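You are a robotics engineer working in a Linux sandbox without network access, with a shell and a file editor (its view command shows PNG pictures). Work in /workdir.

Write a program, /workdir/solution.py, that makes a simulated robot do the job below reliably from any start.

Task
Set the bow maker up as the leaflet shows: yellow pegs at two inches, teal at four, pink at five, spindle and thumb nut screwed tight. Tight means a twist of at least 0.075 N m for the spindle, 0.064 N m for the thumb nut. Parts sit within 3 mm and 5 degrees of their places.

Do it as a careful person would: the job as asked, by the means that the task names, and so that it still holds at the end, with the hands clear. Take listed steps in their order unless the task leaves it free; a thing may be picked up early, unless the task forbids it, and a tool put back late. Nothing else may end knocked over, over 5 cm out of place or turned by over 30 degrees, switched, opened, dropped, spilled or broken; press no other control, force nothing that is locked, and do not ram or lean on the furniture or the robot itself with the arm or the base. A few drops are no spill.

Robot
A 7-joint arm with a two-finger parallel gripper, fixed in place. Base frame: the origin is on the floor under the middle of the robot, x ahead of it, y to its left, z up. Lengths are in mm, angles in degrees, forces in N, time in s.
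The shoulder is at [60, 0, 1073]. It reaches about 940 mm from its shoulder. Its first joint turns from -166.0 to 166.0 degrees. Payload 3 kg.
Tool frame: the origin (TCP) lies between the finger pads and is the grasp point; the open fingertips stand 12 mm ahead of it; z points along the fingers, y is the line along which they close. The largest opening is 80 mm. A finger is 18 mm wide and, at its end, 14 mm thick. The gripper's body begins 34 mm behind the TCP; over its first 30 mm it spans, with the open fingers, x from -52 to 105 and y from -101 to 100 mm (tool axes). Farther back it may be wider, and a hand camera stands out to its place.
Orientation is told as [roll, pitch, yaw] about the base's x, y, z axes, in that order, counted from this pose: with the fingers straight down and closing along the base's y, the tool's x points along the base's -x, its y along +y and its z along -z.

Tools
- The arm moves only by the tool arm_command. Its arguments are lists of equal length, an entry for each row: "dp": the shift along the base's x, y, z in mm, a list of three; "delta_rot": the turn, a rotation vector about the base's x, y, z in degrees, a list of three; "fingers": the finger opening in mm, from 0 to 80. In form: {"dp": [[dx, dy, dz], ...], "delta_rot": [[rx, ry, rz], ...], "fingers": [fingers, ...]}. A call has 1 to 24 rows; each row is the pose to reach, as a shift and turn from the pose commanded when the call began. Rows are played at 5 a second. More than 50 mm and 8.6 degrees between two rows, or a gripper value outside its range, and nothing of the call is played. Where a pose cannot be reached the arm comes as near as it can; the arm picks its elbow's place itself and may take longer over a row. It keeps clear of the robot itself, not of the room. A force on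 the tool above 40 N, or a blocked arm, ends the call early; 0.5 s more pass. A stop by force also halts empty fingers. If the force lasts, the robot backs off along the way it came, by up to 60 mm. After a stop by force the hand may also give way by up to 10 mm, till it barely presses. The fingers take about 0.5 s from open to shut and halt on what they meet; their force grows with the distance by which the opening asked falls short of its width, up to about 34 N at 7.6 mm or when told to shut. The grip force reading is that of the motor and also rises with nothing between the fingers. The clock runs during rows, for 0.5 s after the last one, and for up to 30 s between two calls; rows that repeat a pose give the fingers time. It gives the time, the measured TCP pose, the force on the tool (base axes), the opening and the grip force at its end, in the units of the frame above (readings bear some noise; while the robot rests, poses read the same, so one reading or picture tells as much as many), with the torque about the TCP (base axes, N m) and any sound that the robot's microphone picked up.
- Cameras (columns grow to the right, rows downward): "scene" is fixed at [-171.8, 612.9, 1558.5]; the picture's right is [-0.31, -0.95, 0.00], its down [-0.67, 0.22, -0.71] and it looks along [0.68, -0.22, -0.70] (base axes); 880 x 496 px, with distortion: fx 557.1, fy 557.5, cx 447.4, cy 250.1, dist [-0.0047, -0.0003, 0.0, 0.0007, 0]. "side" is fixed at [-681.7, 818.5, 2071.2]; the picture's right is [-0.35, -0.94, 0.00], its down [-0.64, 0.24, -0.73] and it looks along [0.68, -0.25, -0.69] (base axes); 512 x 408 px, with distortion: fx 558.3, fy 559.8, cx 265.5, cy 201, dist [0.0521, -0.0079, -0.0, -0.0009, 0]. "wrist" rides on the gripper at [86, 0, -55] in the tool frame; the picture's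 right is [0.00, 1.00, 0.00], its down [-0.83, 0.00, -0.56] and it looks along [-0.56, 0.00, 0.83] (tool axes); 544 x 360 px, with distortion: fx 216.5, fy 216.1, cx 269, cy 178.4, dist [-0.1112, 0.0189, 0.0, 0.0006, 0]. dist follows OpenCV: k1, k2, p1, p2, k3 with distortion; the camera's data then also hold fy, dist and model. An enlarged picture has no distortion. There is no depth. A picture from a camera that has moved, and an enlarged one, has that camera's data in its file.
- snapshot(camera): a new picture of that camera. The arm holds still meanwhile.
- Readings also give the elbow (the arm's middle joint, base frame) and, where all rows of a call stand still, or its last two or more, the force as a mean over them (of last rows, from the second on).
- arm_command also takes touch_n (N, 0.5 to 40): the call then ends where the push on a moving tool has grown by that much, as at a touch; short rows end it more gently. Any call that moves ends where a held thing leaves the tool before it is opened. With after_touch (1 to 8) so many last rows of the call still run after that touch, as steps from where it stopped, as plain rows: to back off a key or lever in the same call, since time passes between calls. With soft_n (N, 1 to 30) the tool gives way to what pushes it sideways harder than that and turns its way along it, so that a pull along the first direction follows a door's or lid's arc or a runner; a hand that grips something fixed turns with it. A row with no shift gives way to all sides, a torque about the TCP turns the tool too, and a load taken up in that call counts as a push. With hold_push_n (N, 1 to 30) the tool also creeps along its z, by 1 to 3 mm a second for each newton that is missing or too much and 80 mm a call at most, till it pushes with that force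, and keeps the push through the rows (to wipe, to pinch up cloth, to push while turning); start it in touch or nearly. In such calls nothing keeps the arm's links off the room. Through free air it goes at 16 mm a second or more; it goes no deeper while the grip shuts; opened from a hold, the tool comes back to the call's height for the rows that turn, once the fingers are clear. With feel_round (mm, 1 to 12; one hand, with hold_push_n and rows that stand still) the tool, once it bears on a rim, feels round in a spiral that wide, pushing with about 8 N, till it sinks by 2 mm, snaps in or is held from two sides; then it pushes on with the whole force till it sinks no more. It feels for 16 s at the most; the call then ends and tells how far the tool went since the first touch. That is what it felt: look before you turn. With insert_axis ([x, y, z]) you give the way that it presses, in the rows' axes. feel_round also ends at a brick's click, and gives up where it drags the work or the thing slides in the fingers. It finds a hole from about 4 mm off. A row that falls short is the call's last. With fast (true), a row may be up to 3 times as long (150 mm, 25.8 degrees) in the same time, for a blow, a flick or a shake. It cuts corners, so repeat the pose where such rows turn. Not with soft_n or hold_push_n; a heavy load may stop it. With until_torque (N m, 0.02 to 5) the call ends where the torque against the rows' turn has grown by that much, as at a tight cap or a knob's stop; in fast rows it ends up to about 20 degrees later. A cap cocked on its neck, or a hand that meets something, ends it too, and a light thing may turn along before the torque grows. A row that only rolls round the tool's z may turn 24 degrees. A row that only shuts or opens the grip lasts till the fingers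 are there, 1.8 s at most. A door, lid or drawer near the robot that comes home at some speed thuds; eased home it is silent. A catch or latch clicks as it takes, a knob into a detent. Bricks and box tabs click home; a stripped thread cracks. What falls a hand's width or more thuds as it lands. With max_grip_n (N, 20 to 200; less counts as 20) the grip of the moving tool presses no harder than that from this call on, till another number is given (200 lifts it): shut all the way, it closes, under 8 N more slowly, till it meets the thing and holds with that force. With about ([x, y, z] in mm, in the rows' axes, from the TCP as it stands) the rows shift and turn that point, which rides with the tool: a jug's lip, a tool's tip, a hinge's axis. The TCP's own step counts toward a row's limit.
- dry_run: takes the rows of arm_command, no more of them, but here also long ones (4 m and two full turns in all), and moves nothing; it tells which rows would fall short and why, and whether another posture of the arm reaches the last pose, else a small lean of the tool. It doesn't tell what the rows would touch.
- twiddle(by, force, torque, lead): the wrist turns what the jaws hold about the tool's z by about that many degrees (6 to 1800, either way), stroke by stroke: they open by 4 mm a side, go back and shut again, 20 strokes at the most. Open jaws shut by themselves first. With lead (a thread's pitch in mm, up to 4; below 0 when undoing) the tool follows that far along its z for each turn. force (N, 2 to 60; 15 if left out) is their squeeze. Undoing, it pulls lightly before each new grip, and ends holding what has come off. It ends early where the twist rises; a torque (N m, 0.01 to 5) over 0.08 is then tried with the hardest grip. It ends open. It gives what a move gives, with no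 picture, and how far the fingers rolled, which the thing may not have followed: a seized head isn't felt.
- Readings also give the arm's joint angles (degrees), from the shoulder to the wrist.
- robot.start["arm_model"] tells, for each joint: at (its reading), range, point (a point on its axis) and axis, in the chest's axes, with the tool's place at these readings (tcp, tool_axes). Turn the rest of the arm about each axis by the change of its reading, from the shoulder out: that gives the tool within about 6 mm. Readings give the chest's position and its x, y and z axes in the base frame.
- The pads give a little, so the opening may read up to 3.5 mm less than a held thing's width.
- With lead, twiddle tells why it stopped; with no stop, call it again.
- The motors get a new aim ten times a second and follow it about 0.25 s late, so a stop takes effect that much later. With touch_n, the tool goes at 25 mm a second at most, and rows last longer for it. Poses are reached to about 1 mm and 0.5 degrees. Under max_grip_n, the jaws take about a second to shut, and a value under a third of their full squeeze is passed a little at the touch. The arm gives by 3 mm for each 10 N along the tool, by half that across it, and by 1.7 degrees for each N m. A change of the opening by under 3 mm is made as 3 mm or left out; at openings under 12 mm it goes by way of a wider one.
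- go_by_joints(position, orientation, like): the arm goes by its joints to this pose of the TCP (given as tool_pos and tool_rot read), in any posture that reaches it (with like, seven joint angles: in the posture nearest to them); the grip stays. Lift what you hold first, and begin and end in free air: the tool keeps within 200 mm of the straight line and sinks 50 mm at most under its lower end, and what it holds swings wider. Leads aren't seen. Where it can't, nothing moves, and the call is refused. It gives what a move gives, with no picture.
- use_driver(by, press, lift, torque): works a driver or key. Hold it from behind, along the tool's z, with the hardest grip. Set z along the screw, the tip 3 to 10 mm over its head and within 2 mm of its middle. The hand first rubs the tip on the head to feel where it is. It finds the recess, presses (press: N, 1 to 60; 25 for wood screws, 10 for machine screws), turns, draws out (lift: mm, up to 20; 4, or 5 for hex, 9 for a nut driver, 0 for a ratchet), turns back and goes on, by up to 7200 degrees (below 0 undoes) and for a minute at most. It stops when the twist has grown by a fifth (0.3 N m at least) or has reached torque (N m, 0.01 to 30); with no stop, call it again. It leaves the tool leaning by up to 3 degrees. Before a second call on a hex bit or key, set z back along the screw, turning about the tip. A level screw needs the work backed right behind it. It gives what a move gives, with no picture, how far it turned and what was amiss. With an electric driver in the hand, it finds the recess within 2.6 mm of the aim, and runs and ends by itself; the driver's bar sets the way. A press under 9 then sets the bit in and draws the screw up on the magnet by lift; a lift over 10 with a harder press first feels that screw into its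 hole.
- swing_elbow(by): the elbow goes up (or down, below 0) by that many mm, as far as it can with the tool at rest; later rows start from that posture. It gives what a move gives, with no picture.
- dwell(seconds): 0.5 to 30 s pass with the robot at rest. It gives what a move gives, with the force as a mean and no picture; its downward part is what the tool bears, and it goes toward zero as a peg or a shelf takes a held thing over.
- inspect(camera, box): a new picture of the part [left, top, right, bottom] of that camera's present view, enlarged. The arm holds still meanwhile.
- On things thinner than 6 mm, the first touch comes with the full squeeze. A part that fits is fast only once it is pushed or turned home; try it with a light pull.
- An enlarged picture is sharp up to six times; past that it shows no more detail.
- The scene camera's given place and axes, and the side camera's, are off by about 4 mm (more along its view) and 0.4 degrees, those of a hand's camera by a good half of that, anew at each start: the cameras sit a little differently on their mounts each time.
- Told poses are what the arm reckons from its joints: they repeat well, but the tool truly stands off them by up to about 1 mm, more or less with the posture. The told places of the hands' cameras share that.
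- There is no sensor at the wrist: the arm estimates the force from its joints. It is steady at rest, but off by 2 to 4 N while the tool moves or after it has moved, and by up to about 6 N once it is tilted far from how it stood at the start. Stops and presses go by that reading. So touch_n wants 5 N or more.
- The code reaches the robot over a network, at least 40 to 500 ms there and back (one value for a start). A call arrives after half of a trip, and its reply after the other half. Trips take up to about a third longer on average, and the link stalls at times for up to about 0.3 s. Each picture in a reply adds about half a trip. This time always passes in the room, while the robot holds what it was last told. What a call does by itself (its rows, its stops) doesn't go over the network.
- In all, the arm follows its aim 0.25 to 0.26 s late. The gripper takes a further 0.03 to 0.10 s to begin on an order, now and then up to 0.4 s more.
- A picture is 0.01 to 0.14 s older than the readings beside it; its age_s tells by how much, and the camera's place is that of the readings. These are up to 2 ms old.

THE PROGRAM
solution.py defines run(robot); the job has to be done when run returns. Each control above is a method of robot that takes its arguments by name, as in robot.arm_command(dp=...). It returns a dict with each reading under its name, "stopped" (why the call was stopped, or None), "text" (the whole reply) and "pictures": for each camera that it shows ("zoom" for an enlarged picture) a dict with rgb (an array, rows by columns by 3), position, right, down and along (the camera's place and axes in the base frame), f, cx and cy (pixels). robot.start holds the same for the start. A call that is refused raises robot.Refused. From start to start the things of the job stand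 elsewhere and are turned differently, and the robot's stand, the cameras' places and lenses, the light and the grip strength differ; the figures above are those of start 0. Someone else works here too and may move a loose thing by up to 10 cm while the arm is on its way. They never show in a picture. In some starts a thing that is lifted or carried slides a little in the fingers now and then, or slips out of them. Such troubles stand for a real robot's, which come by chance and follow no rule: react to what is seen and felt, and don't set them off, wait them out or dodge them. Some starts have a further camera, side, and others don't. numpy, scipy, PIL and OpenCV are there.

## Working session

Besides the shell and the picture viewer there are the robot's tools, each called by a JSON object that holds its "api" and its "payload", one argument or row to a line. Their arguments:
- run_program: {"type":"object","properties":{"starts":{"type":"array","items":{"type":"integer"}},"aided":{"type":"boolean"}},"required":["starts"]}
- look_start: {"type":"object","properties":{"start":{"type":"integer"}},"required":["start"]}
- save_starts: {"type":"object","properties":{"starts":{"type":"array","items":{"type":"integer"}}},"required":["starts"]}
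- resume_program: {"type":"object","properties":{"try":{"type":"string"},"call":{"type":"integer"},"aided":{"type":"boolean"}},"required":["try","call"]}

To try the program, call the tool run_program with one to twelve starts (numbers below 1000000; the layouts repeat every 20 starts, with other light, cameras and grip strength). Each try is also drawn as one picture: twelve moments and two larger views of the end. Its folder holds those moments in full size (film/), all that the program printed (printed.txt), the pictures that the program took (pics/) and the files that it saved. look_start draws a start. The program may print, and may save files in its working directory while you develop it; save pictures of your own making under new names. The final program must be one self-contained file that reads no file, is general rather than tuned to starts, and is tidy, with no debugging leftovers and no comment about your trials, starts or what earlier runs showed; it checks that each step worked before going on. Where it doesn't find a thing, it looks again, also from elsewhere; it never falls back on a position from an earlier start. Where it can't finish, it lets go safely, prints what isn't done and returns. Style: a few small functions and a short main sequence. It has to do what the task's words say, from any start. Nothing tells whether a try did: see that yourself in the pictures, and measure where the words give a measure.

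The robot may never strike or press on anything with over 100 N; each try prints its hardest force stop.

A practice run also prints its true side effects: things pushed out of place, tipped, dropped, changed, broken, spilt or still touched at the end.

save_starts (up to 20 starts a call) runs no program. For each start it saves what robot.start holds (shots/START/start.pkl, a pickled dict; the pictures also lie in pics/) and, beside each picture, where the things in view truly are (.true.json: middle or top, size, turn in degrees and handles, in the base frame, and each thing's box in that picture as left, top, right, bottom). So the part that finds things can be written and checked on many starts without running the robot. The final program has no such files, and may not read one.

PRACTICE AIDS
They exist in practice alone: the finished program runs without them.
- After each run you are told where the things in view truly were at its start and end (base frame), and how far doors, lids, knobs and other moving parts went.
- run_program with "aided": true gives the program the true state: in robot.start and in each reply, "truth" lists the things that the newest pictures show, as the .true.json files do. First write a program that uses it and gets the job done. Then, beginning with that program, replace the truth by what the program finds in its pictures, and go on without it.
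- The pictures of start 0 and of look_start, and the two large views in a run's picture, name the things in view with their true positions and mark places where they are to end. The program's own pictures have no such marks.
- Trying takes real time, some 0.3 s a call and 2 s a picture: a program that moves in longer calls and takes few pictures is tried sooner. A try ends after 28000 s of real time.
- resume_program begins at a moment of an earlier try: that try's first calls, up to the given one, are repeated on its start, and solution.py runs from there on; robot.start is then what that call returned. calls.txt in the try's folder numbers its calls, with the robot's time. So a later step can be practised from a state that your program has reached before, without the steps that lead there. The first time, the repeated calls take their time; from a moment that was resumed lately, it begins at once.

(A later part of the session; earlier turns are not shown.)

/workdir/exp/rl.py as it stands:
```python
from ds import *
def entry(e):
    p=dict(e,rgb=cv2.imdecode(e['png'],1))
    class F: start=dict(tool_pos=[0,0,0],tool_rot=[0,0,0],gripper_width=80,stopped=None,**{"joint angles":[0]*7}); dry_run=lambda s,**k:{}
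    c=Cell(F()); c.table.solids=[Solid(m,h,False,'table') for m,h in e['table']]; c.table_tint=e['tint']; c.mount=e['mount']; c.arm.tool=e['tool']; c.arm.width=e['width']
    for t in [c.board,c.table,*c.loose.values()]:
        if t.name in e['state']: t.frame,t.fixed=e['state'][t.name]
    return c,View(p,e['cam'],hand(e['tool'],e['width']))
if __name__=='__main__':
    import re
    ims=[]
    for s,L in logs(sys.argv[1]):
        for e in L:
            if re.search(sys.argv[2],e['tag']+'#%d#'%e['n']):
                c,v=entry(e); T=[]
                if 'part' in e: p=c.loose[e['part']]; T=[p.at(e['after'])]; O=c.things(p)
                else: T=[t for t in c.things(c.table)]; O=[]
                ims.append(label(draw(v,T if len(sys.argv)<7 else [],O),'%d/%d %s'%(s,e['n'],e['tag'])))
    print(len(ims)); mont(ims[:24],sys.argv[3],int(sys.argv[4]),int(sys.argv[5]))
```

```bash
cd /workdir && cat src/60_survey.py src/70_plan.py
```

```text
# ---------------------------------------------------------------- finding the board

TABLE_HEIGHTS = (740, 700, 780, 820, 660, 860, 900)


def spot_board(view, height):
    """How well the board's pattern of dark marks shows at this height, and in which pose."""
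    step = 3.0
    plane = grid(np.arange(-900, 1100, step), np.arange(-1000, 1000, step), height)
    pixels = view.project(plane)
    shade = np.log(sample(view.rgb[..., 0], pixels) + 8)
    spots = np.minimum(cv2.morphologyEx(shade, cv2.MORPH_BLACKHAT, np.ones((7, 7))), 0.6) * view.contains(pixels)
    marks = np.array([*PEG_HOLES, *np.add(PEG_HOLES, (0, -35)), *DOWEL_HOLES, *np.add(SLOT, [(0, -6), (0, 6)]), INSERT])
    patch, best = grid(*[np.arange(-86, 87) * step] * 2), (0, None)
    for yaw in range(0, 360, 3):
        local = apply(spin(-yaw * Z), patch)
        inside = BOARD[0].distance(local) <= 0
        marked = np.zeros(inside.shape)
        marked[inside] = length(local[inside][:, None, :2] - marks).min(-1) < 6.5
        kernel = marked / marked.sum() - 1.5 * inside / inside.sum()
        _, score, _, (column, row) = cv2.minMaxLoc(cv2.filter2D(spots, -1, kernel))
        if score > best[0]:
            best = score, pose(plane[row, column], yaw * Z)
    return best


def overviews(cell):
    """Pictures of the room: by the fixed cameras, then by the hand's camera from several sides."""
    for camera in ("scene", "side"):
        with contextlib.suppress(cell.robot.Refused):
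            yield View(cell.robot.snapshot(camera=camera)["pictures"][camera])
    for angle in (60, 20, -20, -60):
        cell.arm.move(upright(SHOULDER + apply(spin(angle * Z), [420, 0, 30]), -MID_ROLL))
        yield cell.view()


def over_board(cell, x, y, z):
    """The upright pose, within reach, nearest to this place in the board's axes."""
    offset = apply(cell.board.frame, [x, y, z]) - SHOULDER
    offset[:2] = unit(offset[:2]) * np.clip(length(offset[:2]), 340, 740)
    return placed(cell.board.frame @ spin(90 * Z) @ DOWN, SHOULDER + offset)


def find_board(cell):
    for view in overviews(cell):
        for height in TABLE_HEIGHTS:
            score, cell.board.frame = spot_board(view, height + BOARD_HEIGHT)
            if score > 0.19:
                cell.arm.follow(between(cell.arm.tool, over_board(cell, -50, -60, 240)))
                near = cell.view()
                for doubt in ([12, 12, 6, 0, 0, 1.5], [4, 4, 4, 0, 0, 1]):
                    cell.board.frame, quality = fit(cell.board, [near], [], doubt)
                if quality > 0.5:
                    return
    raise Failure("the board was not found")


def calibrate(cell):
    """Work out the board's pose, and how the camera sits on the hand, from several views of the board."""
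    views = []
    for x, yaw, pitch, roll in ((20, 0, 0, -20), (0, -75, 0, 0), (-30, 0, -25, 0), (-60, 75, 0, 0),
                                (-90, 0, 0, 20), (-170, 0, 0, 0)):
        aim = cell.board.frame @ pose((x, -25, 0))
        tool = aim @ spin((90 + yaw) * Z) @ DOWN @ spin(pitch * Y + roll * X) @ pose(-160 * Z)
        if cell.arm.can_follow([tool]):
            cell.arm.move(tool)
            views.append(cell.view(apply(aim, 100 * circle(12))))
    doubt = np.array([3, 3, 3, 0, 0, 0.5, 3, 3, 4, 0.4, 0.4, 0.4])
    for blur, share in ((1.5, 1), (0.7, 0.5), (0.4, 0.5), (0.4, 0.5)):
        for view in views:
            view.frame = view.hand.frame @ cell.mount
        traces = [Trace(view, cell.board, [], 7 * blur) for view in views]
        slopes = [np.hstack([trace.slopes(cell.board.frame), -trace.slopes(view.frame)])
                  for trace, view in zip(traces, views)]
        change, quality = align(traces, slopes, share * doubt, blur)
        cell.board.frame = cell.board.frame @ pose(change[:3], change[3:6])
        cell.mount = cell.mount @ pose(change[6:9], change[9:])
    if quality < 0.45:
        raise Failure("the views of the board don't agree")


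# ---------------------------------------------------------------- finding the loose things

LOOKOUTS = ([(-340, -100, 240), (-120, -120, 240), (90, -120, 240), (290, -100, 240)],
            [(300, 10, 190), (100, 30, 190), (-110, 30, 190), (-330, 10, 190)],
            [(-400, -220, 260), (-150, -240, 260), (100, -240, 260), (350, -220, 260)])


def measure_table(cell, views):
    """Take the table's colour from beside the board, and its extent from where that colour shows."""
    local = grid(np.arange(-800, 800, 4.0), np.arange(-500, 500, 4.0), -BOARD_HEIGHT)
    points, beside = apply(cell.board.frame, local), abs(BOARD[0].distance(local) - 45) < 30
    tints = np.array([tint_of(sample(view.rgb, view.project(points))) for view in views])
    seen = np.array([view.contains(view.project(points)) & ~view.hidden(points, [view.hand]) for view in views])
    cell.table_tint = np.median(tints[seen & beside], axis=0)
    top = (seen & (likeness(tints - cell.table_tint, "table") > 0.6)).any(0)
    _, labels = cv2.connectedComponents(cv2.medianBlur(top.astype(np.uint8), 7))
    top = local[labels == 1 + np.bincount(labels[beside], minlength=2)[1:].argmax()]
    (left, front, _), (right, back, _) = top.min(0), top.max(0)
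    cell.table.solids = [slab((left, right), (front, back), (-80, -BOARD_HEIGHT), "table")]
    flank = (front - 400, back)
    cell.walls.solids = [slab(xs, ys, (-80, 800)) for xs, ys in (
        ((left, right), (back, back + 300)), ((left - 300, left), flank), ((right, right + 300), flank))]
    cell.table.frame = cell.walls.frame = cell.board.frame


def floor_for(cell, thing):
    """Points on all the tops that the thing can have come to rest on."""
    bases = [cell.table]
    if isinstance(thing, Part):
        bases += [base for base in cell.things() if base.body[0].colour == "wood"]
    tops = [(base.frame, base.body[0].middle - base.body[0].half, base.body[0].middle + base.body[0].half)
            for base in bases]
    return np.vstack([apply(frame, grid(np.arange(low[0], high[0], 5), np.arange(low[1], high[1], 5), high[2]))
                      .reshape(-1, 3) for frame, low, high in tops])


def weigh(cell, thing, guesses, evidence, doubt=(2, 2, 0, 0, 0, 2), odds=1.0):
    """Those guesses at the thing's pose that the views bear out, each corrected and with its score."""
    views, others, result = [each.view for each in evidence], cell.things(thing), []
    for guess in guesses:
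        vacant = all(length(other.place - guess[:3, 3]) > 5 for other in others)
        if vacant and presence(thing.at(guess), evidence) > -0.1:
            frame, quality = fit(thing.at(guess), views, others, doubt)
            support = presence(thing.at(frame), evidence)
            if quality > max(0.3, 0.5 - 1.5 * support):
                result.append((odds * (support + 0.2) * quality, frame))
    return result


def look_for(cell, thing, evidence):
    """Scored poses of a missing thing: in a hole or on a post, on a top, or leaning on something."""
    floor, room = floor_for(cell, thing), Room(cell.things(cell.table, cell.walls))

    def found(rests, most_room=np.inf):
        return [frame @ spin(flip * X) for frame in search(thing, rests, floor, evidence) for flip in thing.flips
                if -10 < room.clearance(thing.at(frame)) < most_room]

    if not isinstance(thing, Part):
        return weigh(cell, thing, found(thing.rests), evidence)
    homes = [*cell.homes(thing), cell.seat(thing)]
    at_home = weigh(cell, thing, homes, evidence, odds=1.05)
    if at_home and not cell.first_sight:
        return at_home
    askew = found([resting(thing, tilt) for tilt in range(15, 90 if thing.two_ended else 180, 15)], most_room=7)
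    askew += [raised(home, height) for home in homes for height in (3, 11, 19)]
    return [*at_home, *weigh(cell, thing, found(thing.rests), evidence),
            *weigh(cell, thing, askew, evidence, doubt=(2, 2, 3, 6, 6, 3), odds=0.85)]


def settle(thing, scored, evidence):
    """Put the thing at the best of these poses, if there is any."""
    _, thing.frame = max(scored, key=lambda each: each[0], default=(0, None))
    for each in evidence if scored else []:
        each.account_for(thing)


def take_stock(cell, views, wanted):
    """Check these things against the views, and search for those that aren't where they were."""
    known = cell.things(*(thing for thing in cell.loose.values() if not thing.fixed))
    evidence = [Evidence(view, cell.table_tint, known, earlier)
                for view, earlier in itertools.zip_longest(views, cell.first_sight[:len(views)])]
    for thing in wanted:
        if thing.frame is not None and not thing.fixed:
            settle(thing, weigh(cell, thing, [thing.frame], evidence), evidence)
    for part in wanted:
        if part.fixed and not part.pitch and is_gone(part, evidence):
            part.frame, part.fixed, part.done = None, False, False
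            return take_stock(cell, views, wanted)
    for thing in wanted:
        if thing.frame is None:
            settle(thing, look_for(cell, thing, evidence), evidence)
    return evidence


def look_round(cell, lookouts):
    views = []
    for lookout in lookouts:
        travel(cell, over_board(cell, *lookout))
        if cell.arm.opening < OPEN:
            cell.arm.open(OPEN)
        views.append(cell.view())
    return views


def survey(cell):
    """Look over the table, first for what is in the hand's way, then from more places till every part is found."""
    views = look_round(cell, LOOKOUTS[0])
    measure_table(cell, views)
    take_stock(cell, views, [thing for thing in cell.loose.values() if thing not in cell.parts])
    for lookouts in LOOKOUTS[1:]:
        views += look_round(cell, lookouts)
        measure_table(cell, views)
        evidence = take_stock(cell, views, cell.loose.values())
        if all(thing.frame is not None for thing in cell.loose.values()):
            cell.first_sight = cell.first_sight or [(each.view, each.tints, each.depth) for each in evidence]
            break


def anything_moved(cell):
    """Whether a picture from here contradicts the known place of a loose thing."""
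    evidence = [Evidence(cell.view(), cell.table_tint, cell.things())]
    return any(is_gone(thing, evidence) for thing in cell.things() if thing.name in cell.loose and not thing.fixed)
# ---------------------------------------------------------------- choosing how to take a part and where to put it

STANDOFF = 55.0     # from where the hand looks at a part before it takes it
MOST_LEAN = 62.0    # of the hand
LEAST_ROOM = 1.2    # round the hand


@dataclass
class Plan:
    cost: float
    grip: np.ndarray        # the tool's pose in the part's axes
    catch: np.ndarray       # the same before the fingers shut, which may turn the part
    width: float
    opening: float
    source: np.ndarray = None
    target: np.ndarray = None
    final: bool = False     # the target is the part's seat


def is_lying(frame):
    return tilt_of(frame) > 45


def is_straight(grip):
    """Whether a part that is held so can be turned on its thread."""
    return tilt_of(grip) > 172


def grip_from_aside(hold, pitch, bite):
    """Fingers pitched from pointing along the part's axis, with their tips reaching past it by the bite."""
    reach = abs(spin(pitch * Y)[0, :3]) @ [9, 0, 12]
    return pose((np.sign(pitch) * (reach - bite), 0, hold), pitch * Y) @ DOWN


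def pinches(cost, grip, width, skew=0):
    """Plans for a grip, with more or with less play. With a skew, the fingers turn the part so far as they shut."""
    pivot, slant = pose(grip[2, 3] * Z), np.radians(abs(skew))
    catch = pivot @ spin(skew * X) @ inverse(pivot) @ grip
    return [Plan(cost + extra, grip, catch, width, min(OPEN, (width + play + 18 * np.sin(slant)) / np.cos(slant)))
            for extra, play in ((0, 10), (3, 6))]


def standing_grips(part, straight):
    for (rank, hold), pitch in itertools.product(enumerate(part.holds), [0] if straight else range(-45, 46, 15)):
        yield from pinches(0.6 * rank + abs(pitch) / 10, pose(hold * Z, pitch * Y) @ DOWN, part.width)


def lying_grips(part):
    """The ways to take a lying part: by its flanks, by its flanks askew, or by its ends."""
    core, collared = part.body[0], part.name == "spindle"
    holds = [*part.holds, 0] + [-hold for hold in part.holds if not (part.two_ended or collared)]
    bites = (12, 7, 4.7, 3.7) if core.round else (4.7, 1.7)
    for (rank, hold), side in itertools.product(enumerate(holds), (1, -1)):
        width = part.width if hold else 2 * core.half[1]
        for pitch, bite in itertools.product((48, 58, 75, 90, 115, 135), bites):
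            yield from pinches(0.6 * rank + 12 / bite, grip_from_aside(hold, side * pitch, bite), width)
        for pitch, skew in itertools.product((55, 90, 125), () if part.is_ring else (20, -20, 40, -40, 58, -58)):
            yield from pinches(12 + abs(skew) / 10, grip_from_aside(hold, side * pitch, bites[-1]), width, skew)
    for side, shift, bite in itertools.product((90, -90), (0, 5, -5, 8, -8), (-7.4,) if collared else (4.7, 1.7)):
        if 2 * core.half[2] < OPEN - 10:
            grip = pose((bite - 12, shift, 0), 90 * Y) @ spin(side * Z)
            yield from pinches(7 + abs(shift) / 4 + (bite == 1.7), grip, 2 * core.half[2] + 1)


@functools.cache
def symmetries(is_round, reversible):
    return np.array([spin(flip * X) @ spin(turn * Z)
                     for flip in (0, 180)[:1 + reversible] for turn in range(0, 360, 15 if is_round else 180)])


def alike_poses(part, frame):
    """The poses in which the part is the same as in this one."""
    if part.body[0].round and is_lying(frame):
        frame = frame @ spin(heading(frame[2]) * Z)
    return frame @ symmetries(part.body[0].round, bool(part.two_ended and is_lying(frame)))


def height_over_table(cell, thing):
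    return cell.table.distance(thing.outline()).min()


def strain(cell, tool):
    """How awkward a pose is for the arm."""
    lean, roll = lean_and_roll(tool)
    return (length(lean) / 20 + abs(roll + MID_ROLL) / 200 + max(0, stretch(tool) - 680) / 10
            + max(0, 15 - wrist_bend(tool)) * length(lean) / 300 + sum(gap(tool, each) < 80 for each in cell.mishaps))


def stances(cell, room, part, grip, opening, frames):
    """Those poses of the part in which the hand has room to hold it so, each with a cost and the hand's roll."""
    result, frames = [], np.reshape(frames, (-1, 4, 4))
    tips = apply(grip, fingertips(opening)) @ frames[:, :3, :3].transpose(0, 2, 1) + frames[:, None, :3, 3]
    possible = np.all([thing.distance(tips).min(1) > LEAST_ROOM for thing in (cell.table, *room.broad)], axis=0)
    for frame in frames[possible & ((frames @ grip)[:, 2, 2] < -np.cos(np.radians(MOST_LEAN)))]:
        tool = frame @ grip
        lean, roll = lean_and_roll(tool)
        if abs(roll) > 150 - length(lean) / 2 or stretch(tool) > 704:
            continue
        there, *on_the_way = (hand(tool @ pose(-back * Z), opening) for back in (0, 25, STANDOFF))
        clearance = room.clearance(there)
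        if clearance < LEAST_ROOM or min(there.distance(part.at(frame).outline()).min(), height_over_table(cell, there),
                                         *map(room.clearance, on_the_way)) < LEAST_ROOM:
            continue
        blind = room.hides((on_the_way[0].frame @ cell.mount)[:3, 3], apply(frame, grip[2, 3] / 2 * Z))
        result.append((strain(cell, tool) + 0.7 * max(0, 7 - clearance) + 2 * blind, roll, frame))
    return result


def ways_to_take(cell, room, part, plan):
    """The stances for taking the part from where it is, with room for the fingers to shut and for it to turn."""
    if cell.arm.held:
        return [(0, lean_and_roll(cell.arm.tool)[1], part.frame)]

    def can_shut(frame):
        turned = part.at(frame @ plan.catch @ inverse(plan.grip))
        if gap(turned.frame, frame) > 1 and min(room.clearance(turned), height_over_table(cell, turned)) < -2.5:
            return False
        return all(room.clearance(hand(frame @ plan.catch, opening)) > 0
                   for opening in np.arange(plan.width, plan.opening, 24))

    starts = stances(cell, room, part, plan.catch, plan.opening, alike_poses(part, part.frame))
    return [start for start in starts if can_shut(start[2])]


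def plan_move(cell, part, targets, straight=False):
    """The best way to bring the part to one of these poses, the earlier ones first, or None."""
    arm, room, plans = cell.arm, Room(cell.things(part, cell.table)), []
    ways = standing_grips(part, straight) if straight or not is_lying(part.frame) else lying_grips(part)
    if arm.held:
        ways = [] if straight and not is_straight(arm.grip) else [Plan(0, arm.grip, arm.grip, arm.width, arm.opening)]
    targets = [alike_poses(part, target) for target in targets]
    for way in sorted(ways, key=lambda each: each.cost):
        if len(plans) > 30 and plans[30].cost < way.cost:
            break
        starts = ways_to_take(cell, room, part, way)
        for rank, frames in enumerate(targets if starts else []):
            ends = stances(cell, room, part, way.grip, way.opening, frames)
            plans += [replace(way, cost=way.cost + 0.3 * rank + start[0] + end[0] + abs(start[1] - end[1]) / 200,
                              source=start[2], target=end[2]) for start in starts for end in ends]
        plans.sort(key=lambda each: each.cost)
    return first_in_reach(arm, plans)


def first_in_reach(arm, plans):
    while plans:
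        take, leave = plans[0].source @ plans[0].catch, plans[0].target @ plans[0].grip
        fetch = [take] if arm.held else [take @ pose(-STANDOFF * Z), take, raised(take, 60)]
        if arm.can_follow([*fetch, raised(leave, 50), leave, leave @ pose(-STANDOFF * Z)]):
            return plans[0]
        if arm.can_follow(fetch):
            plans = [plan for plan in plans if gap(plan.target @ plan.grip, leave) > 30]
        else:
            plans = [plan for plan in plans if gap(plan.source @ plan.catch, take) > 30]


def free_spots(cell, part):
    """Clear places on the table, the nearest first, each with its x pointing at the robot."""
    before_board = grid(np.arange(-420, 420, 20), np.arange(-200, -90, 15), -BOARD_HEIGHT)
    spots = apply(cell.board.frame, before_board).reshape(-1, 3)
    room = np.min([thing.distance(spots + 5 * Z) for thing in cell.things(part, cell.table)], axis=0)
    overhang = cell.table.distance(spots[:, None] + 70 * circle(8)).max(1)
    chosen = []
    for spot in spots[np.argsort(length(spots - part.place) / 15 + np.maximum(85 - room, 0) + 2 * overhang)]:
        if all(length(spot - other) > 50 for other in chosen):
            chosen.append(spot)
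    return [pose(spot, heading(SHOULDER - spot) * Z) for spot in chosen[:5]]


def stands(cell, part):
    """Free places where the part can be stood upright for a moment."""
    frames = [spot @ part.rests[0] for spot in free_spots(cell, part)] if part.is_ring else cell.homes(part)
    others = [other for other in cell.things(part) if isinstance(other, Part)]
    return [frame for frame in frames if (cell.arm.held or length(frame[:3, 3] - part.place) > 5)
            and all(other.distance(part.at(frame).outline()).min() > 8 for other in others)]


def beds(cell, part):
    """Free places where the part can be laid down so that a leaning hand can take it."""
    room, found = Room(cell.things(part, cell.table)), []
    leaning = [grip_from_aside(part.holds[0], pitch, 1.7) for pitch in (48, -48)]
    for rank, spot in enumerate(free_spots(cell, part)):
        for turn, grip in itertools.product((30, -30, 60, -60, 90, -90, 125, -125), leaning):
            bed = spot @ spin(turn * Z) @ part.rests[-1]
            bed = pose((bed[:3, 3] - part.at(bed).outline().mean(0)) * [1, 1, 0]) @ bed
            if room.clearance(part.at(bed)) > 15:
                found += [(cost + 0.3 * rank, bed, bed @ grip)
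                          for cost, _, _ in stances(cell, room, part, grip, part.width + 20, bed)]
    in_reach = (bed for _, bed, tool in sorted(found, key=lambda each: each[0])
                if cell.arm.can_follow([tool @ pose(-(STANDOFF + 30) * Z), tool]))
    return list(itertools.islice(in_reach, 6))


def pushers(part, side):
    """The poses of the shut hand, in the part's axes, that are about to push it along the x of this side."""
    outline = apply(inverse(side), part.outline())
    rear = outline[outline[:, 0] < outline[:, 0].min() + 3].mean(0)
    for yaw, pitch in itertools.product(range(0, 360, 15), (0, 18, -18, 32, -32, 45, -45)):
        tool = spin(yaw * Z) @ DOWN @ spin(pitch * Y)
        tips = apply(tool, fingertips(0))
        tips = tips[tips[:, 2] < tips[:, 2].min() + 6]
        front = tips[tips[:, 0] > tips[:, 0].max() - 1, 1]
        for aside in np.unique(np.percentile(front, (10, 50, 90)).round()) if abs(tool[0, 2]) < 0.35 else ():
            place = [rear[0] - tips[:, 0].max() - 6, rear[1] - aside, outline[:, 2].min() - tips[:, 2].min() + 1.5]
            yield inverse(part.frame) @ side @ placed(tool, place)


def slides(cell, room, part, direction):
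    """The poses through which the part can slide this way, without meeting anything or leaving its top."""
    frames = [part.frame]
    for step in range(1, 12):
        moved = part.at(pose(10 * step * direction) @ part.frame)
        under = [*moved.outline().mean(0)[:2], moved.outline()[:, 2].min() - 3] + 12 * circle(4)
        if (min(thing.distance(under).max() for thing in (cell.table, *room.broad)) > 0
                or room.clearance(moved) < min(room.clearance(part), 0) - 1):
            break
        frames.append(moved.frame)
    return frames


def cost_of_taking(cell, room, part):
    for way in sorted(lying_grips(part), key=lambda each: each.cost)[::3]:
        starts = ways_to_take(cell, room, part, way)
        if starts:
            return way.cost + min(start[0] for start in starts)
    return np.inf


def plan_push(cell, part):
    """The best way to push a lying part with shut fingers, to where they can take it or toward free room; or None."""
    room, plans, free = Room(cell.things(part, cell.table)), [], free_spots(cell, part)[0][:3, 3]
    for quarter, veers in zip(range(0, 360, 90), [(0, 15, -15, 30, -30), (0,)] * 2):
        side = spin((heading(part.frame[:3, 2]) + quarter) * Z)
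        starts = [(cost, grip) for grip in pushers(part, side)
                  for cost, _, _ in stances(cell, room, part, grip, 0, part.frame)]
        for veer in veers:
            left = starts
            for step, frame in enumerate(slides(cell, room, part, (side @ spin(veer * Z))[:3, 0])):
                left = [start for start in left if room.clearance(hand(frame @ start[1], 0)) > LEAST_ROOM]
                if left and step in (3, 5, 8, 11):
                    nearer = length(part.place - free) - length(frame[:3, 3] - free)
                    then = min(cost_of_taking(cell, room, part.at(frame)), 70 - nearer / 4 if nearer > 15 else np.inf)
                    plans += [Plan(cost + step / 3 + abs(veer) / 8 + then, grip, grip, 0, 0, part.frame, frame)
                              for cost, grip in left if np.isfinite(then)]
    return first_in_reach(cell.arm, sorted(plans, key=lambda each: each.cost))


def choose_move(cell, part, to_seat=True):
    """The next move of the part: to its seat if that can be done, or else to where it can be taken anew."""
    plan = to_seat and plan_move(cell, part, [raised(cell.seat(part), part.release)], straight=part.pitch > 0)
    if plan:
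        return replace(plan, final=True)
    plan = plan_move(cell, part, stands(cell, part)) or plan_move(cell, part, beds(cell, part))
    if not plan and is_lying(part.frame) and not cell.arm.held:
        plan = plan_push(cell, part)
    if not plan:
        raise Failure(f"there is no room to move the {part.name}")
    return plan
```

```bash
cd /workdir && cat src/80_handle.py src/90_main.py; cat exp/q2.py; cat tools/d.sh
```

```text
# ---------------------------------------------------------------- taking a part and putting it down

HOVER = 14.0        # from how high a held part is lined up with its hole
FIRST_TURN = 220.0  # of a threaded part, before the fingers let go of it

# How far a part may have shifted and turned since it was last seen, from the likeliest case on.
AT_REST = ([2, 2, 0.1, 0.1, 0.1, 2], [8, 8, 0.1, 0.1, 0.1, 10], [3, 3, 3, 4, 4, 4], [7, 7, 5, 8, 8, 8])
IN_HAND = ([0.6, 0.3, 0.5, 0.3, 0.4, 1], [0.6, 0.3, 12, 0.3, 0.6, 0.5], [2, 0.3, 3, 1, 4, 1], [5, 0.3, 12, 1, 14, 1])
IN_PLACE = ([1, 1, 2, 1.5, 1.5, 2], [2, 2, 9, 2, 2, 3])


def measure(cell, part, views, doubts, pivot=None):
    """Correct the part's pose by close-ups, the newest first, by no more than they call for."""
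    others, best = cell.things(part), (0.42, None)
    pivot = pose(part.place) if pivot is None else pivot

    def in_sight(frame):
        points = outline_in(views[0], part.at(frame), [])[0]
        return len(np.unique(views[0].project(points) // 4, axis=0)) + 1

    for doubt, handicap in zip(doubts, (0, 0.02, 0.08, 0.11)):
        for guess in itertools.islice(sweep(part, views[0], doubt, pivot), 4) if max(doubt) > 4 else [part.frame]:
            frame, quality = fit(part.at(guess), views, others, np.minimum(doubt, 3), pivot)
            quality *= min(1, 0.15 + in_sight(frame) / in_sight(part.frame))
            score = quality - handicap - 0.006 * length(frame[:3, 3] - part.place) / len(views)
            best = max(best, (score, frame), key=lambda each: each[0])
    if best[1] is None:
        part.fixed = False
        raise Failure(f"the {part.name} is not where it should be")
    part.frame = best[1]


def check_colour(cell, part, view):
    core = part.body[0]
    tints = tint_of(sample(view.rgb, view.project(apply(part.frame, [core.filling(80)])))) - cell.table_tint
    if core.colour in PEG_INCHES and core.colour != max(PEG_INCHES, key=lambda each: likeness(tints, each).mean()):
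        part.frame = None
        raise Failure(f"this is not the {part.name}")


def is_seated(cell, part, aside=2.2, above=2.0, tilt=4.0):
    miss = inverse(cell.seat(part)) @ part.frame
    return length(miss[:2, 3]) < aside and abs(miss[2, 3]) < above and tilt_of(miss) < tilt


def top_of(part):
    return apply(part.frame, part.at(np.eye(4)).outline()[:, 2].max() * Z)


def check_seat(cell, part):
    """Look at the part from two sides, and tell whether it is in its seat."""
    height, views = max(95, top_of(part)[2] - cell.board.place[2] + 42), []
    for side in (-45, 45):
        travel(cell, over_board(cell, *part.seat[:2], height) @ spin(side * Z))
        views.append(cell.close_up(part, border=16))
    measure(cell, part, views, IN_PLACE)
    board, _ = fit(cell.board, views, cell.things(cell.board), [0.6, 0.6, 0.4, 0, 0, 0])
    part.frame = cell.board.frame @ inverse(board) @ part.frame
    return is_seated(cell, part)


def press_home(cell, part):
    """Push a part that sticks in its hole down with the tips of the shut fingers."""
    arm, room = cell.arm, Room(cell.things(part))
    touch = max((upright(top_of(part) + 12 * Z, roll) for roll in (-45, -15, -75, 15, -105, 45)),
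                key=lambda tool: room.clearance(hand(raised(tool, -HOLE_DEPTH), 0)))
    travel(cell, raised(touch, 25))
    arm.open(0)
    arm.move(raised(touch, 4))
    arm.feel(pressing(raised(touch, cell.seat(part)[2, 3] - part.place[2]), 30), force=35, step=2)
    arm.move(raised(touch, 30))
    arm.open(part.width + 10)


def depth_of(cell, part, frame, way=Z):
    """How far the part has to go this way from a pose to be free of what it stands in or under."""
    room = Room(cell.things(part))
    return next((far for far in range(80, 0, -1) if room.clearance(part.at(pose(far * way) @ frame)) < 0.5), 0)


def approach(cell, part, plan):
    """Bring the open hand before the part, and tell whether the plan holds good from close by."""
    standoff = plan.source @ plan.catch @ pose(-STANDOFF * Z)
    travel(cell, raised(standoff, 50))
    if anything_moved(cell):
        raise Failure("something has been moved")
    cell.arm.opening, part.frame = plan.opening, plan.source
    from_above = cell.close_up(part)
    cell.arm.move(standoff)
    from_near = cell.close_up(part)
    measure(cell, part, [from_near, from_above], AT_REST)
    check_colour(cell, part, from_above)
    if fit(part, [from_near], cell.things(part), AT_REST[0])[1] < 0.3:
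        raise Failure(f"the {part.name} has been moved")
    clearance = Room(cell.things(part)).clearance(hand(part.frame @ plan.catch, plan.opening))
    return clearance > 0 and gap(part.frame, plan.source) < 20


def take(cell, part, plan):
    arm, grasp = cell.arm, part.frame @ plan.catch
    arm.move(grasp @ pose(-40 * Z))
    if arm.feel(grasp, force=10):
        raise Failure(f"the hand met something on its way to the {part.name}")
    arm.shut(part.squeeze)
    if abs(arm.width - plan.width + 1) > 3.5:
        raise Failure(f"the fingers missed the {part.name}")
    miss = inverse(grasp) @ arm.tool
    arm.held, arm.grip = part, plan.grip @ pose(miss[:3, 3] * [1, 0, 1], turn_of(miss) * Y)
    lift(cell, part)


def push(cell, part, plan):
    arm, start = cell.arm, part.frame @ plan.catch
    shift = plan.target @ inverse(plan.source)
    arm.move(start @ pose(-40 * Z))
    if arm.feel(start, force=10) or arm.feel(shift @ start, step=3):
        raise Failure(f"the hand met something beside the {part.name}")
    part.frame = pose(-5 * unit(shift[:3, 3])) @ shift @ part.frame
    arm.follow([part.frame @ plan.catch])
    arm.back_off(STANDOFF)
    measure(cell, part, [cell.close_up(part, border=20)], AT_REST)


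def lift(cell, part):
    arm = cell.arm
    up, back = ((depth_of(cell, part, part.frame, way) + HOVER) * way for way in (Z, -arm.tool[:3, 2]))
    if arm.feel(pose(up if length(up) < length(back) + 10 else back) @ arm.tool, force=32, step=5):
        arm.open(arm.opening)
        if part.pitch and length(part.place - cell.seat(part)[:3, 3]) < HOLE_DEPTH + 6:
            part.frame, part.fixed = cell.seat(part), True
        raise Failure(f"the {part.name} did not come up")


def line_up(cell, part, target):
    """See how the part sits in the fingers, and where its target is from here."""
    arm = cell.arm
    view = cell.close_up(part, border=HOVER + 6)
    measure(cell, part, [view], IN_HAND, arm.tool)
    arm.grip = inverse(part.frame) @ arm.tool
    foot = [*target[:2, 3], part.at(target).outline()[:, 2].min()]
    base = min(cell.things(part), key=lambda thing: thing.distance(foot))
    frame, _ = fit(base, [view], cell.things(base), [0.6, 0.6, 0, 0, 0, 0])
    return frame @ inverse(base.frame) @ target


def insert(arm, target, depth):
    """Lower the held part to the target, feeling for the way if need be, and tell whether it went in."""
    part, floor = arm.held, target[2, 3]
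    entered = 1.5 if part.is_ring else max(depth - 3, 1.5)
    arm.feel(raised(target, entered - 3) @ arm.grip, step=2.5)
    if part.place[2] > floor + entered and depth > 3:
        arm.follow([arm.tool] * 2, hold_push_n=9, feel_round=5, insert_axis=[0, 0, -1])
        target = placed(target, [*part.place[:2], floor])
    if part.place[2] > floor + entered + 1 and depth > 3:
        return False
    for force in (8, 18):
        if part.place[2] > floor + 1 and entered > 1.5:
            arm.feel(pressing(target @ arm.grip, force), force, step=2)
    arm.follow([raised(target, part.place[2] - floor) @ arm.grip])
    return True


def start_thread(arm, target):
    """Press the held part lightly on its thread and turn it, and tell whether it is then down or resists a pull."""
    arm.feel(raised(target, -2) @ arm.grip, force=6, step=1.5)
    for _ in range(2):
        axis = pose(arm.held.place)
        arm.follow([axis @ spin(-turn * Z) @ inverse(axis) @ arm.tool for turn in np.linspace(7, FIRST_TURN / 2, 15)],
                   hold_push_n=6)
    pressed = arm.tool
    if arm.held.place[2] > target[2, 3] - arm.held.release + 1.5:
        arm.follow(between(pressed, raised(pressed, 5), step=1))
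    return arm.tool[2, 3] < pressed[2, 3] + 1.5


def put(cell, part, plan):
    """Carry the held part to the plan's target and bring it in. Tell whether it is there; if not, it is still held."""
    arm, target, threaded = cell.arm, plan.target, plan.final and part.pitch
    if threaded:
        target = target @ spin((FIRST_TURN / 2 - lean_and_roll(target @ arm.grip)[1]) * Z)
    depth = depth_of(cell, part, target)
    travel(cell, raised(target, depth + HOVER) @ arm.grip)
    aim = line_up(cell, part, target)
    if gap(arm.grip, plan.grip) > 5:
        return False
    arm.move(raised(aim, depth + 5) @ arm.grip)
    if not (start_thread(arm, aim) if threaded else insert(arm, aim, depth)):
        lift(cell, part)
        return False
    arm.open(arm.opening)
    part.frame = cell.seat(part) if plan.final and not threaded else aim
    arm.back_off(STANDOFF)
    if not plan.final:
        measure(cell, part, [cell.close_up(part, border=20)], AT_REST)
    return True
# ---------------------------------------------------------------- the steps

def get_bearings(cell):
    find_board(cell)
    calibrate(cell)
    survey(cell)


def is_home(cell, part):
    """Whether the part is in its seat, once pressed down if it sticks on its way there."""
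    if cell.arm.held or not is_seated(cell, part, aside=6, above=HOLE_DEPTH, tilt=15):
        return False
    for _ in range(3):
        if check_seat(cell, part):
            return True
        in_hole = is_seated(cell, part, aside=5, above=HOLE_DEPTH - 2, tilt=8) and not (part.is_ring or part.pitch)
        if not in_hole or part.place[2] < cell.seat(part)[2, 3] + 1.5:
            break
        press_home(cell, part)
    return False


def bring(cell, part):
    """Bring the part to its seat or onto its thread, by way of other places if it has to be taken anew."""
    for _ in range(10):
        if is_home(cell, part):
            break
        if not cell.arm.held and abs(cell.arm.joints[2]) > 70:   # the elbow has swung out to the side
            attempt(withdraw, cell)
        plan = choose_move(cell, part)
        if not cell.arm.held and approach(cell, part, plan):
            (take if plan.opening else push)(cell, part, plan)
        if cell.arm.held and put(cell, part, plan) and plan.final and part.pitch:
            break
    else:
        raise Failure(f"the {part.name} did not come to its seat")
    part.fixed = True


def tighten(cell, part):
    """Screw the part down to its seat, and tell whether it got tight there."""
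    arm = cell.arm
    grasp = upright(part.place + max(part.holds) * Z, 70)
    arm.open(part.width + 10)
    travel(cell, raised(grasp, STANDOFF))
    measure(cell, part, [cell.close_up(part)], AT_REST)
    grasp = upright(apply(part.frame, max(part.holds) * Z), 70)
    if arm.feel(grasp, force=10):
        raise Failure(f"the hand met something on its way to the {part.name}")
    for torque in (0.11, 0.11, 0.11, 0.11, 0.095, 0.085):
        reply = cell.robot.twiddle(by=1000, lead=part.pitch, torque=torque, force=40)
        tight = "twist" in (arm.note(reply) or "") and reply["fingers rolled"] < 120
        if tight:
            break
    arm.open(part.width + 10)
    part.frame = raised(part.frame, arm.tool[2, 3] - grasp[2, 3])
    arm.back_off(STANDOFF)
    if not check_seat(cell, part):
        raise Failure(f"the {part.name} is not down yet")
    return tight


def to_do(cell):
    return [part for part in cell.parts if not part.done]


def next_part(cell):
    """The first part that is not mounted, looked for anew if anything has gone wrong."""
    part = to_do(cell)[0]
    if cell.mishaps or part.frame is None:
        part.frame = part.frame if part.fixed else None
        survey(cell)
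        part = to_do(cell)[0]
    if part.frame is None:
        raise Failure(f"the {part.name} was not found")
    return part


def mount_next(cell):
    part = next_part(cell)
    if not part.fixed:
        bring(cell, part)
    if part.pitch and not tighten(cell, part):
        if part.is_ring:    # a nut that only spins is put on the other way up
            part.frame, part.fixed = part.frame @ spin(180 * X), False
            bring(cell, part)
        raise Failure(f"the {part.name} is not tight yet")
    part.frame, part.done = cell.seat(part), True


def set_aside(cell):
    put(cell, cell.arm.held, choose_move(cell, cell.arm.held, to_seat=False))


def carry_to_free_spot(cell):
    arm = cell.arm
    travel(cell, pose(free_spots(cell, arm.held)[0][:3, 3] + 90 * Z - arm.held.place) @ arm.tool)


def let_go(cell):
    if cell.arm.held:
        cell.arm.feel(raised(cell.arm.tool, -250))
    cell.arm.open(cell.arm.opening)
    cell.arm.back_off(STANDOFF)


def withdraw(cell):
    """Take the hand up and away from the work, and the arm into its usual posture."""
    rest = upright(SHOULDER + 400 * unit((cell.board.place - SHOULDER) * [1, 1, 0]), -MID_ROLL)
    if not attempt(travel, cell, rest):
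        cell.arm.follow(between(cell.arm.tool, placed(cell.arm.tool, [*cell.arm.tool[:2, 3], rest[2, 3]])))
    if gap(cell.arm.tool, rest) > 10 or max(abs(cell.arm.joints[2]), abs(cell.arm.joints[4])) > 45:
        cell.arm.straighten(rest)


def attempt(step, cell, *details):
    """Do a step, and tell whether it worked."""
    try:
        step(cell, *details)
    except (Failure, cell.robot.Refused) as failure:
        print(failure)
        return False
    return True


def free_hand(cell):
    for step in (set_aside, withdraw, set_aside, carry_to_free_spot):
        if cell.arm.held:
            attempt(step, cell)
    attempt(let_go, cell)
    attempt(withdraw, cell)


def persist(cell):
    """Mount the next part, beginning again where that fails, and tell whether it is done."""
    cell.mishaps = []
    for _ in range(8):
        if attempt(mount_next, cell):
            return True
        cell.mishaps.append(cell.arm.tool)
        free_hand(cell)
    return False


def assemble(cell):
    """Mount the parts in their order, till a look over the whole shows that all are in place."""
    for _ in range(2 * len(cell.parts)):
        if not to_do(cell):
            attempt(survey, cell)
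        if not to_do(cell) or not persist(cell):
            break


def run(robot):
    cell = Cell(robot)
    if any(attempt(get_bearings, cell) for _ in range(3)):
        assemble(cell)
        attempt(withdraw, cell)
    left = [part.name for part in to_do(cell)]
    print("Not done: " + ", ".join(left) if left else "The bow maker is set up.")
from rl import *
R={}
for s,L in logs(sys.argv[1]):
    sv=[]
    for e in L:
        if e['tag']=='wide':
            c,v=entry(e); ev=Evidence(v,c.table_tint,c.things())
            for t in c.things(c.board,c.table):
                a,n=ev.shows(t)
                if n>150: R.setdefault((t.name.replace('left ','').replace('right ','').replace('far ','').replace('near ',''),t.fixed),[]).append((round(a/n,2),int(n),s,e['n']))
for k in sorted(R): r=sorted(R[k]); print(k,len(r),'med',r[len(r)//2][0],[tuple(map(float,x[:1]))+x[1:] for x in r[:3]])
#!/bin/bash
# d.sh RUN start from to [exclude regex] [include regex]
awk -v a=$3 -v b=$4 '$1>=a && $1<=b' /workdir/runs/$(printf %03d $1)_start$2/dev.txt | grep -v -E "${5:-zzzz}" | grep -E "${6:-.}" | sed -E 's/^ *([0-9]+) +[0-9.]+ +/\1 /; s/arm_ //; s/, /,/g; s/\.0([], ])/\1/g; s/-0([], ])/0\1/g; s/ +$//; s/stopped in row ([0-9]+): the force on the tool changed by as much as was asked;[a-z ]*/touch@\1 /' | cut -c1-${W:-200}
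```

```bash
cd /workdir && cd exp && timeout 550 python q2.py 26:83 2>&1 | tail -30
```

```text
('cork washer', False) 3 med 0.67 [(0.45, 1714, 83, 211), (0.67, 982, 83, 55), (0.72, 1705, 83, 78)]
('dowel', False) 10 med 0.72 [(0.69, 760, 83, 168), (0.7, 761, 83, 136), (0.7, 774, 83, 103)]
('dowel', True) 5 med 0.48 [(0.39, 525, 83, 417), (0.47, 481, 83, 446), (0.48, 855, 83, 567)]
('leaflet', False) 15 med 0.91 [(0.87, 45607, 83, 240), (0.9, 11691, 83, 567), (0.91, 4061, 83, 446)]
('peg block', False) 14 med 0.71 [(0.64, 7278, 83, 446), (0.64, 11696, 83, 478), (0.65, 497, 83, 273)]
('pink peg', False) 21 med 0.79 [(0.64, 438, 83, 446), (0.68, 439, 83, 446), (0.7, 355, 83, 301)]
('reel', False) 4 med 0.82 [(0.81, 1797, 83, 136), (0.82, 1797, 83, 168), (0.82, 1799, 83, 103)]
('reel', True) 4 med 0.65 [(0.55, 556, 83, 301), (0.62, 1793, 83, 273), (0.65, 468, 83, 446)]
('ribbon guide', False) 4 med 0.72 [(0.66, 1201, 83, 55), (0.72, 1390, 83, 211), (0.72, 2498, 83, 78)]
('ribbon guide', True) 1 med 0.59 [(0.59, 650, 83, 446)]
('spindle', False) 5 med 0.51 [(0.47, 987, 83, 136), (0.49, 990, 83, 103), (0.51, 986, 83, 168)]
('spindle', True) 2 med 0.41 [(0.13, 207, 83, 301), (0.41, 1759, 83, 211)]
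('spindle block', False) 9 med 0.59 [(0.1, 538, 83, 136), (0.11, 424, 83, 168), (0.13, 702, 83, 103)]
('teal peg', False) 19 med 0.77 [(0.59, 409, 83, 446), (0.63, 269, 83, 374), (0.64, 417, 83, 446)]
('teal peg', True) 2 med 0.55 [(0.53, 422, 83, 567), (0.55, 426, 83, 567)]
('thumb nut', False) 5 med 0.49 [(0.11, 155, 83, 168), (0.12, 176, 83, 136), (0.49, 291, 83, 211)]
('wooden disc', False) 2 med 0.67 [(0.52, 398, 83, 211), (0.67, 1496, 83, 273)]
('wooden disc', True) 1 med 0.65 [(0.65, 749, 83, 346)]
('yellow peg', False) 14 med 0.78 [(0.65, 360, 83, 446), (0.7, 872, 83, 103), (0.71, 402, 83, 374)]
('yellow peg', True) 2 med 0.58 [(0.57, 434, 83, 567), (0.58, 449, 83, 567)]
```

```bash
cd /workdir && W=170 tools/d.sh 26 83 96 140 'dry_run' | head -70; echo; W=170 tools/d.sh 26 75 160 175 'dry_run' | head -40
```

```text
96 put/insert 1 [595.4,403,807.3] [-0.7,-47.2,135.4] err [0.5,-0.2,0.2] F [-1.5,-1,0.9] w 11.3 j [43,8,60,-116]
97 put/open 1 [595.4,402.2,807.1] [-0.5,-46.7,135.3] err [0,-0.8,-0.2] F [1.1,-1.9,0.6] w 22.3 j [42,7,60,-116]
98 put/back_off 4 [623.6,373.7,844.8] [-0.5,-46.7,135.3] err [0.1,0,0] F [1.2,-0.5,-0.7] w 22.3 j [43,7,66,-115]
99 MEASURE rest spindle d [0.5,-0.6,0] [0,0,0] q [0.73] 0.75 # 8 vs truth [-0.1,0.5,1]
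100 PLAN spindle final  cost 0.1 grip [0,0,50] 0/-38 > 0/-45 0.4s
102 approach/travel 20 [586.4,412.1,923.7] [0.3,-0.2,45] err [-0.5,0.6,0.2] F [0.9,0.2,0.7] w 22.3 j [12,-7,51,-3]
103 PRINT something has been moved
104 let_go/open 1 [586.5,412,923.5] [0.4,-0.2,45.1] err [0.1,-0.1,-0.2] F [0.7,0.2,0.7] w 22.3 j [12,-7,51,-3]
105 let_go/back_off 4 [586.4,411.8,978.3] [0.1,0,45] err [-0.2,0.2,-0.2] F [2.1,-0.9,0.1] w 22.3 j [13,-6,58,-3]
107 withdraw/travel 9 [355.6,269.2,1072.7] [0.2,-0.1,42.6] err [0.2,-0.5,-0.3] F [1.2,0.5,0] w 22.3 j [14,7,61,-6]
109 survey/travel 11 [240,618.4,1002.8] [-0.4,0.2,44.5] err [0.4,0.2,0.3] F [0.7,-0.2,0.2] w 22.3 j [33,-15,60,39]
110 survey/open 1 [239.9,618.2,1002.8] [-0.4,0.2,44.5] err [-0.1,-0.2,0] F [0.6,-0.3,0.3] w 79.6 j [33,-15,60,39]
113 survey/travel 7 [380.5,448.4,1002.7] [0.2,-0.3,44.8] err [-0.1,0.2,0.2] F [-1.6,-0.2,1.6] w 79.6 j [29,-3,52,12]
116 survey/travel 7 [529.2,299,1002.5] [0.2,0,45] err [0.4,-0.4,0] F [-0.1,-0.3,1.4] w 79.6 j [19,-2,52,-11]
119 survey/travel 7 [683.8,171.9,1002.2] [0.1,0.1,45] err [-0.3,0.2,-0.3] F [0.1,-0.7,2.1] w 79.6 j [11,-5,59,-27]
122 survey/travel 4 [759.7,238.9,952.9] [-0.2,0,45] err [-0.6,-0.3,0.4] F [2.9,1.9,0.8] w 79.6 j [11,-8,64,-22]
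125 survey/travel 6 [642.4,398.4,952.5] [-0.2,0,45] err [0.3,0.3,0] F [0.5,-0.9,1.1] w 79.6 j [14,-9,59,-5]
128 survey/travel 7 [494.1,546.5,952.2] [-0.1,0,44.9] err [0.1,-0.4,-0.3] F [1.3,0.1,-0.9] w 79.6 j [17,-11,59,13]
131 survey/travel 7 [324.7,689.3,952.7] [0,0,44.8] err [0.1,0.6,0.2] F [2,2.3,-2.2] w 79.6 j [19,-14,64,31]
132 STOCK {'spindle': ([53,-1,6],'off 2 tilt 0/0')} 32s
133 PLAN spindle final  cost 0.1 grip [0,0,50] 0/-37 > 0/-45 0.4s
135 approach/travel 11 [587.7,409.4,923.5] [0.3,0.1,44.6] err [0.2,0,0] F [0.4,0.9,0.2] w 79.6 j [14,-9,52,-2]
136 PRINT something has been moved
137 let_go/open 1 [587.7,409.4,923.4] [0.3,0.1,44.7] err [0,0,-0.1] F [0.3,1.1,0] w 79.6 j [14,-9,52,-2]
138 let_go/back_off 4 [587.9,408.7,978.1] [0.3,0.1,44.6] err [-0.1,-0.6,-0.3] F [1.7,0.7,0.5] w 79.6 j [15,-8,58,-2]
140 withdraw/travel 9 [355.1,269.9,1072.9] [0.1,-0.1,42.5] err [-0.3,0.2,-0.1] F [2.6,0.1,0.8] w 79.6 j [16,8,62,-7]

162 check_seat/check_seat/travel 14 [502.5,486.1,856.5] [0,0,0] err [-0.5,-0.4,-0.5] F [-0.1,0.6,-2.8] w 54.1 j [6,-5,43,51]
163 MEASURE place cork washer d [0.2,-0.3,-0.1] [-0.1,-0.1,0] q [0.73] 0.73 # 0 vs truth [0.2,0.3,-0.1]
163 SEAT cork washer True [0.3,-0.3,0.1] 0.1
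164 PLAN reel final  cost 2.5 grip [0,0,18] 0/-36 > 0/-47 2.7s
166 approach/travel 13 [724.3,75.1,882.7] [0.2,-0.2,15] err [0.5,-0.2,-0.3] F [0.7,0,-1.5] w 54.1 j [2,-1,47,-8]
169 approach 3 [724.3,75.9,833.5] [-0.2,0.1,15] err [0.5,0.6,0.5] F [0.3,-0.9,-1.2] w 65.1 j [2,-2,42,-7]
170 MEASURE rest reel d [0,0,0] [0,0,0] q [0.4] 0.44 # 5 vs truth [-57.2,41.3,0]
170 PRINT the reel is not where it should be
171 let_go/open 1 [724.2,75.9,833.4] [-0.2,0.1,15] err [-0.1,0,-0.1] F [0.2,-1,-1.2] w 65.1 j [2,-2,42,-7]
172 let_go/back_off 4 [724,75.7,888.5] [-0.2,0.1,15] err [-0.2,-0.4,0.1] F [1.5,0.8,-2.2] w 65.1 j [2,-2,48,-8]
174 withdraw/travel 11 [406.4,199.2,1072.6] [0.2,0,29.9] err [-0.4,-0.1,-0.4] F [0.9,-0.1,-1.3] w 65.1 j [12,6,61,-5]
```

```bash
cd /workdir/exp && timeout 300 python rl.py 26:83 'wide#(103|136)#' ../v/w83.png 2 800; ls -la ../v/w83.png; W=200 ../tools/d.sh 26 83 0 60 'dry_run' 'STOCK'
```

```text
2
-rw-r--r-- 1 agent agent 990318 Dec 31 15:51 ../v/w83.png
```

View /workdir/v/w83.png

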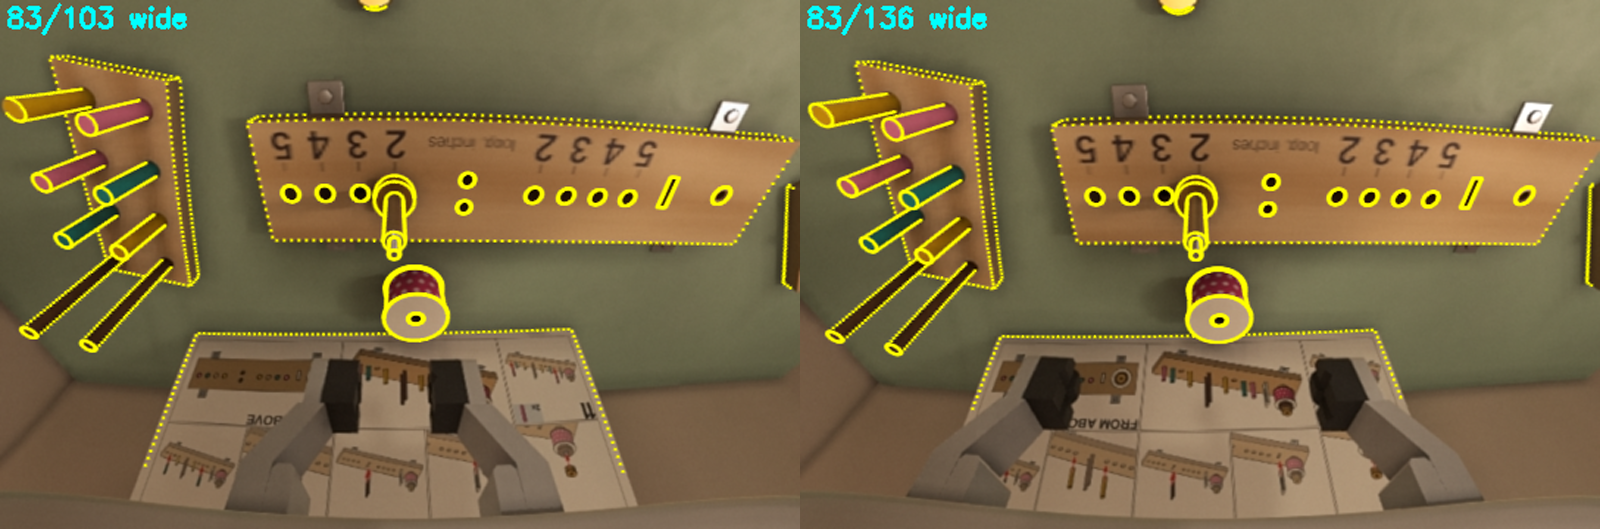

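```bash
cd /workdir && grep -E 'STOCK' runs/026_start83/dev.txt | cut -c1-900 | head -5
```

```text
 132  230.8 STOCK {'spindle': ([53.0, -1.0, 6.0], 'off 2 tilt 0/0')} 32s
 164  295.9 STOCK {'spindle': ([53.0, -0.0, 6.0], 'off 2 tilt 0/0')} 33s
```

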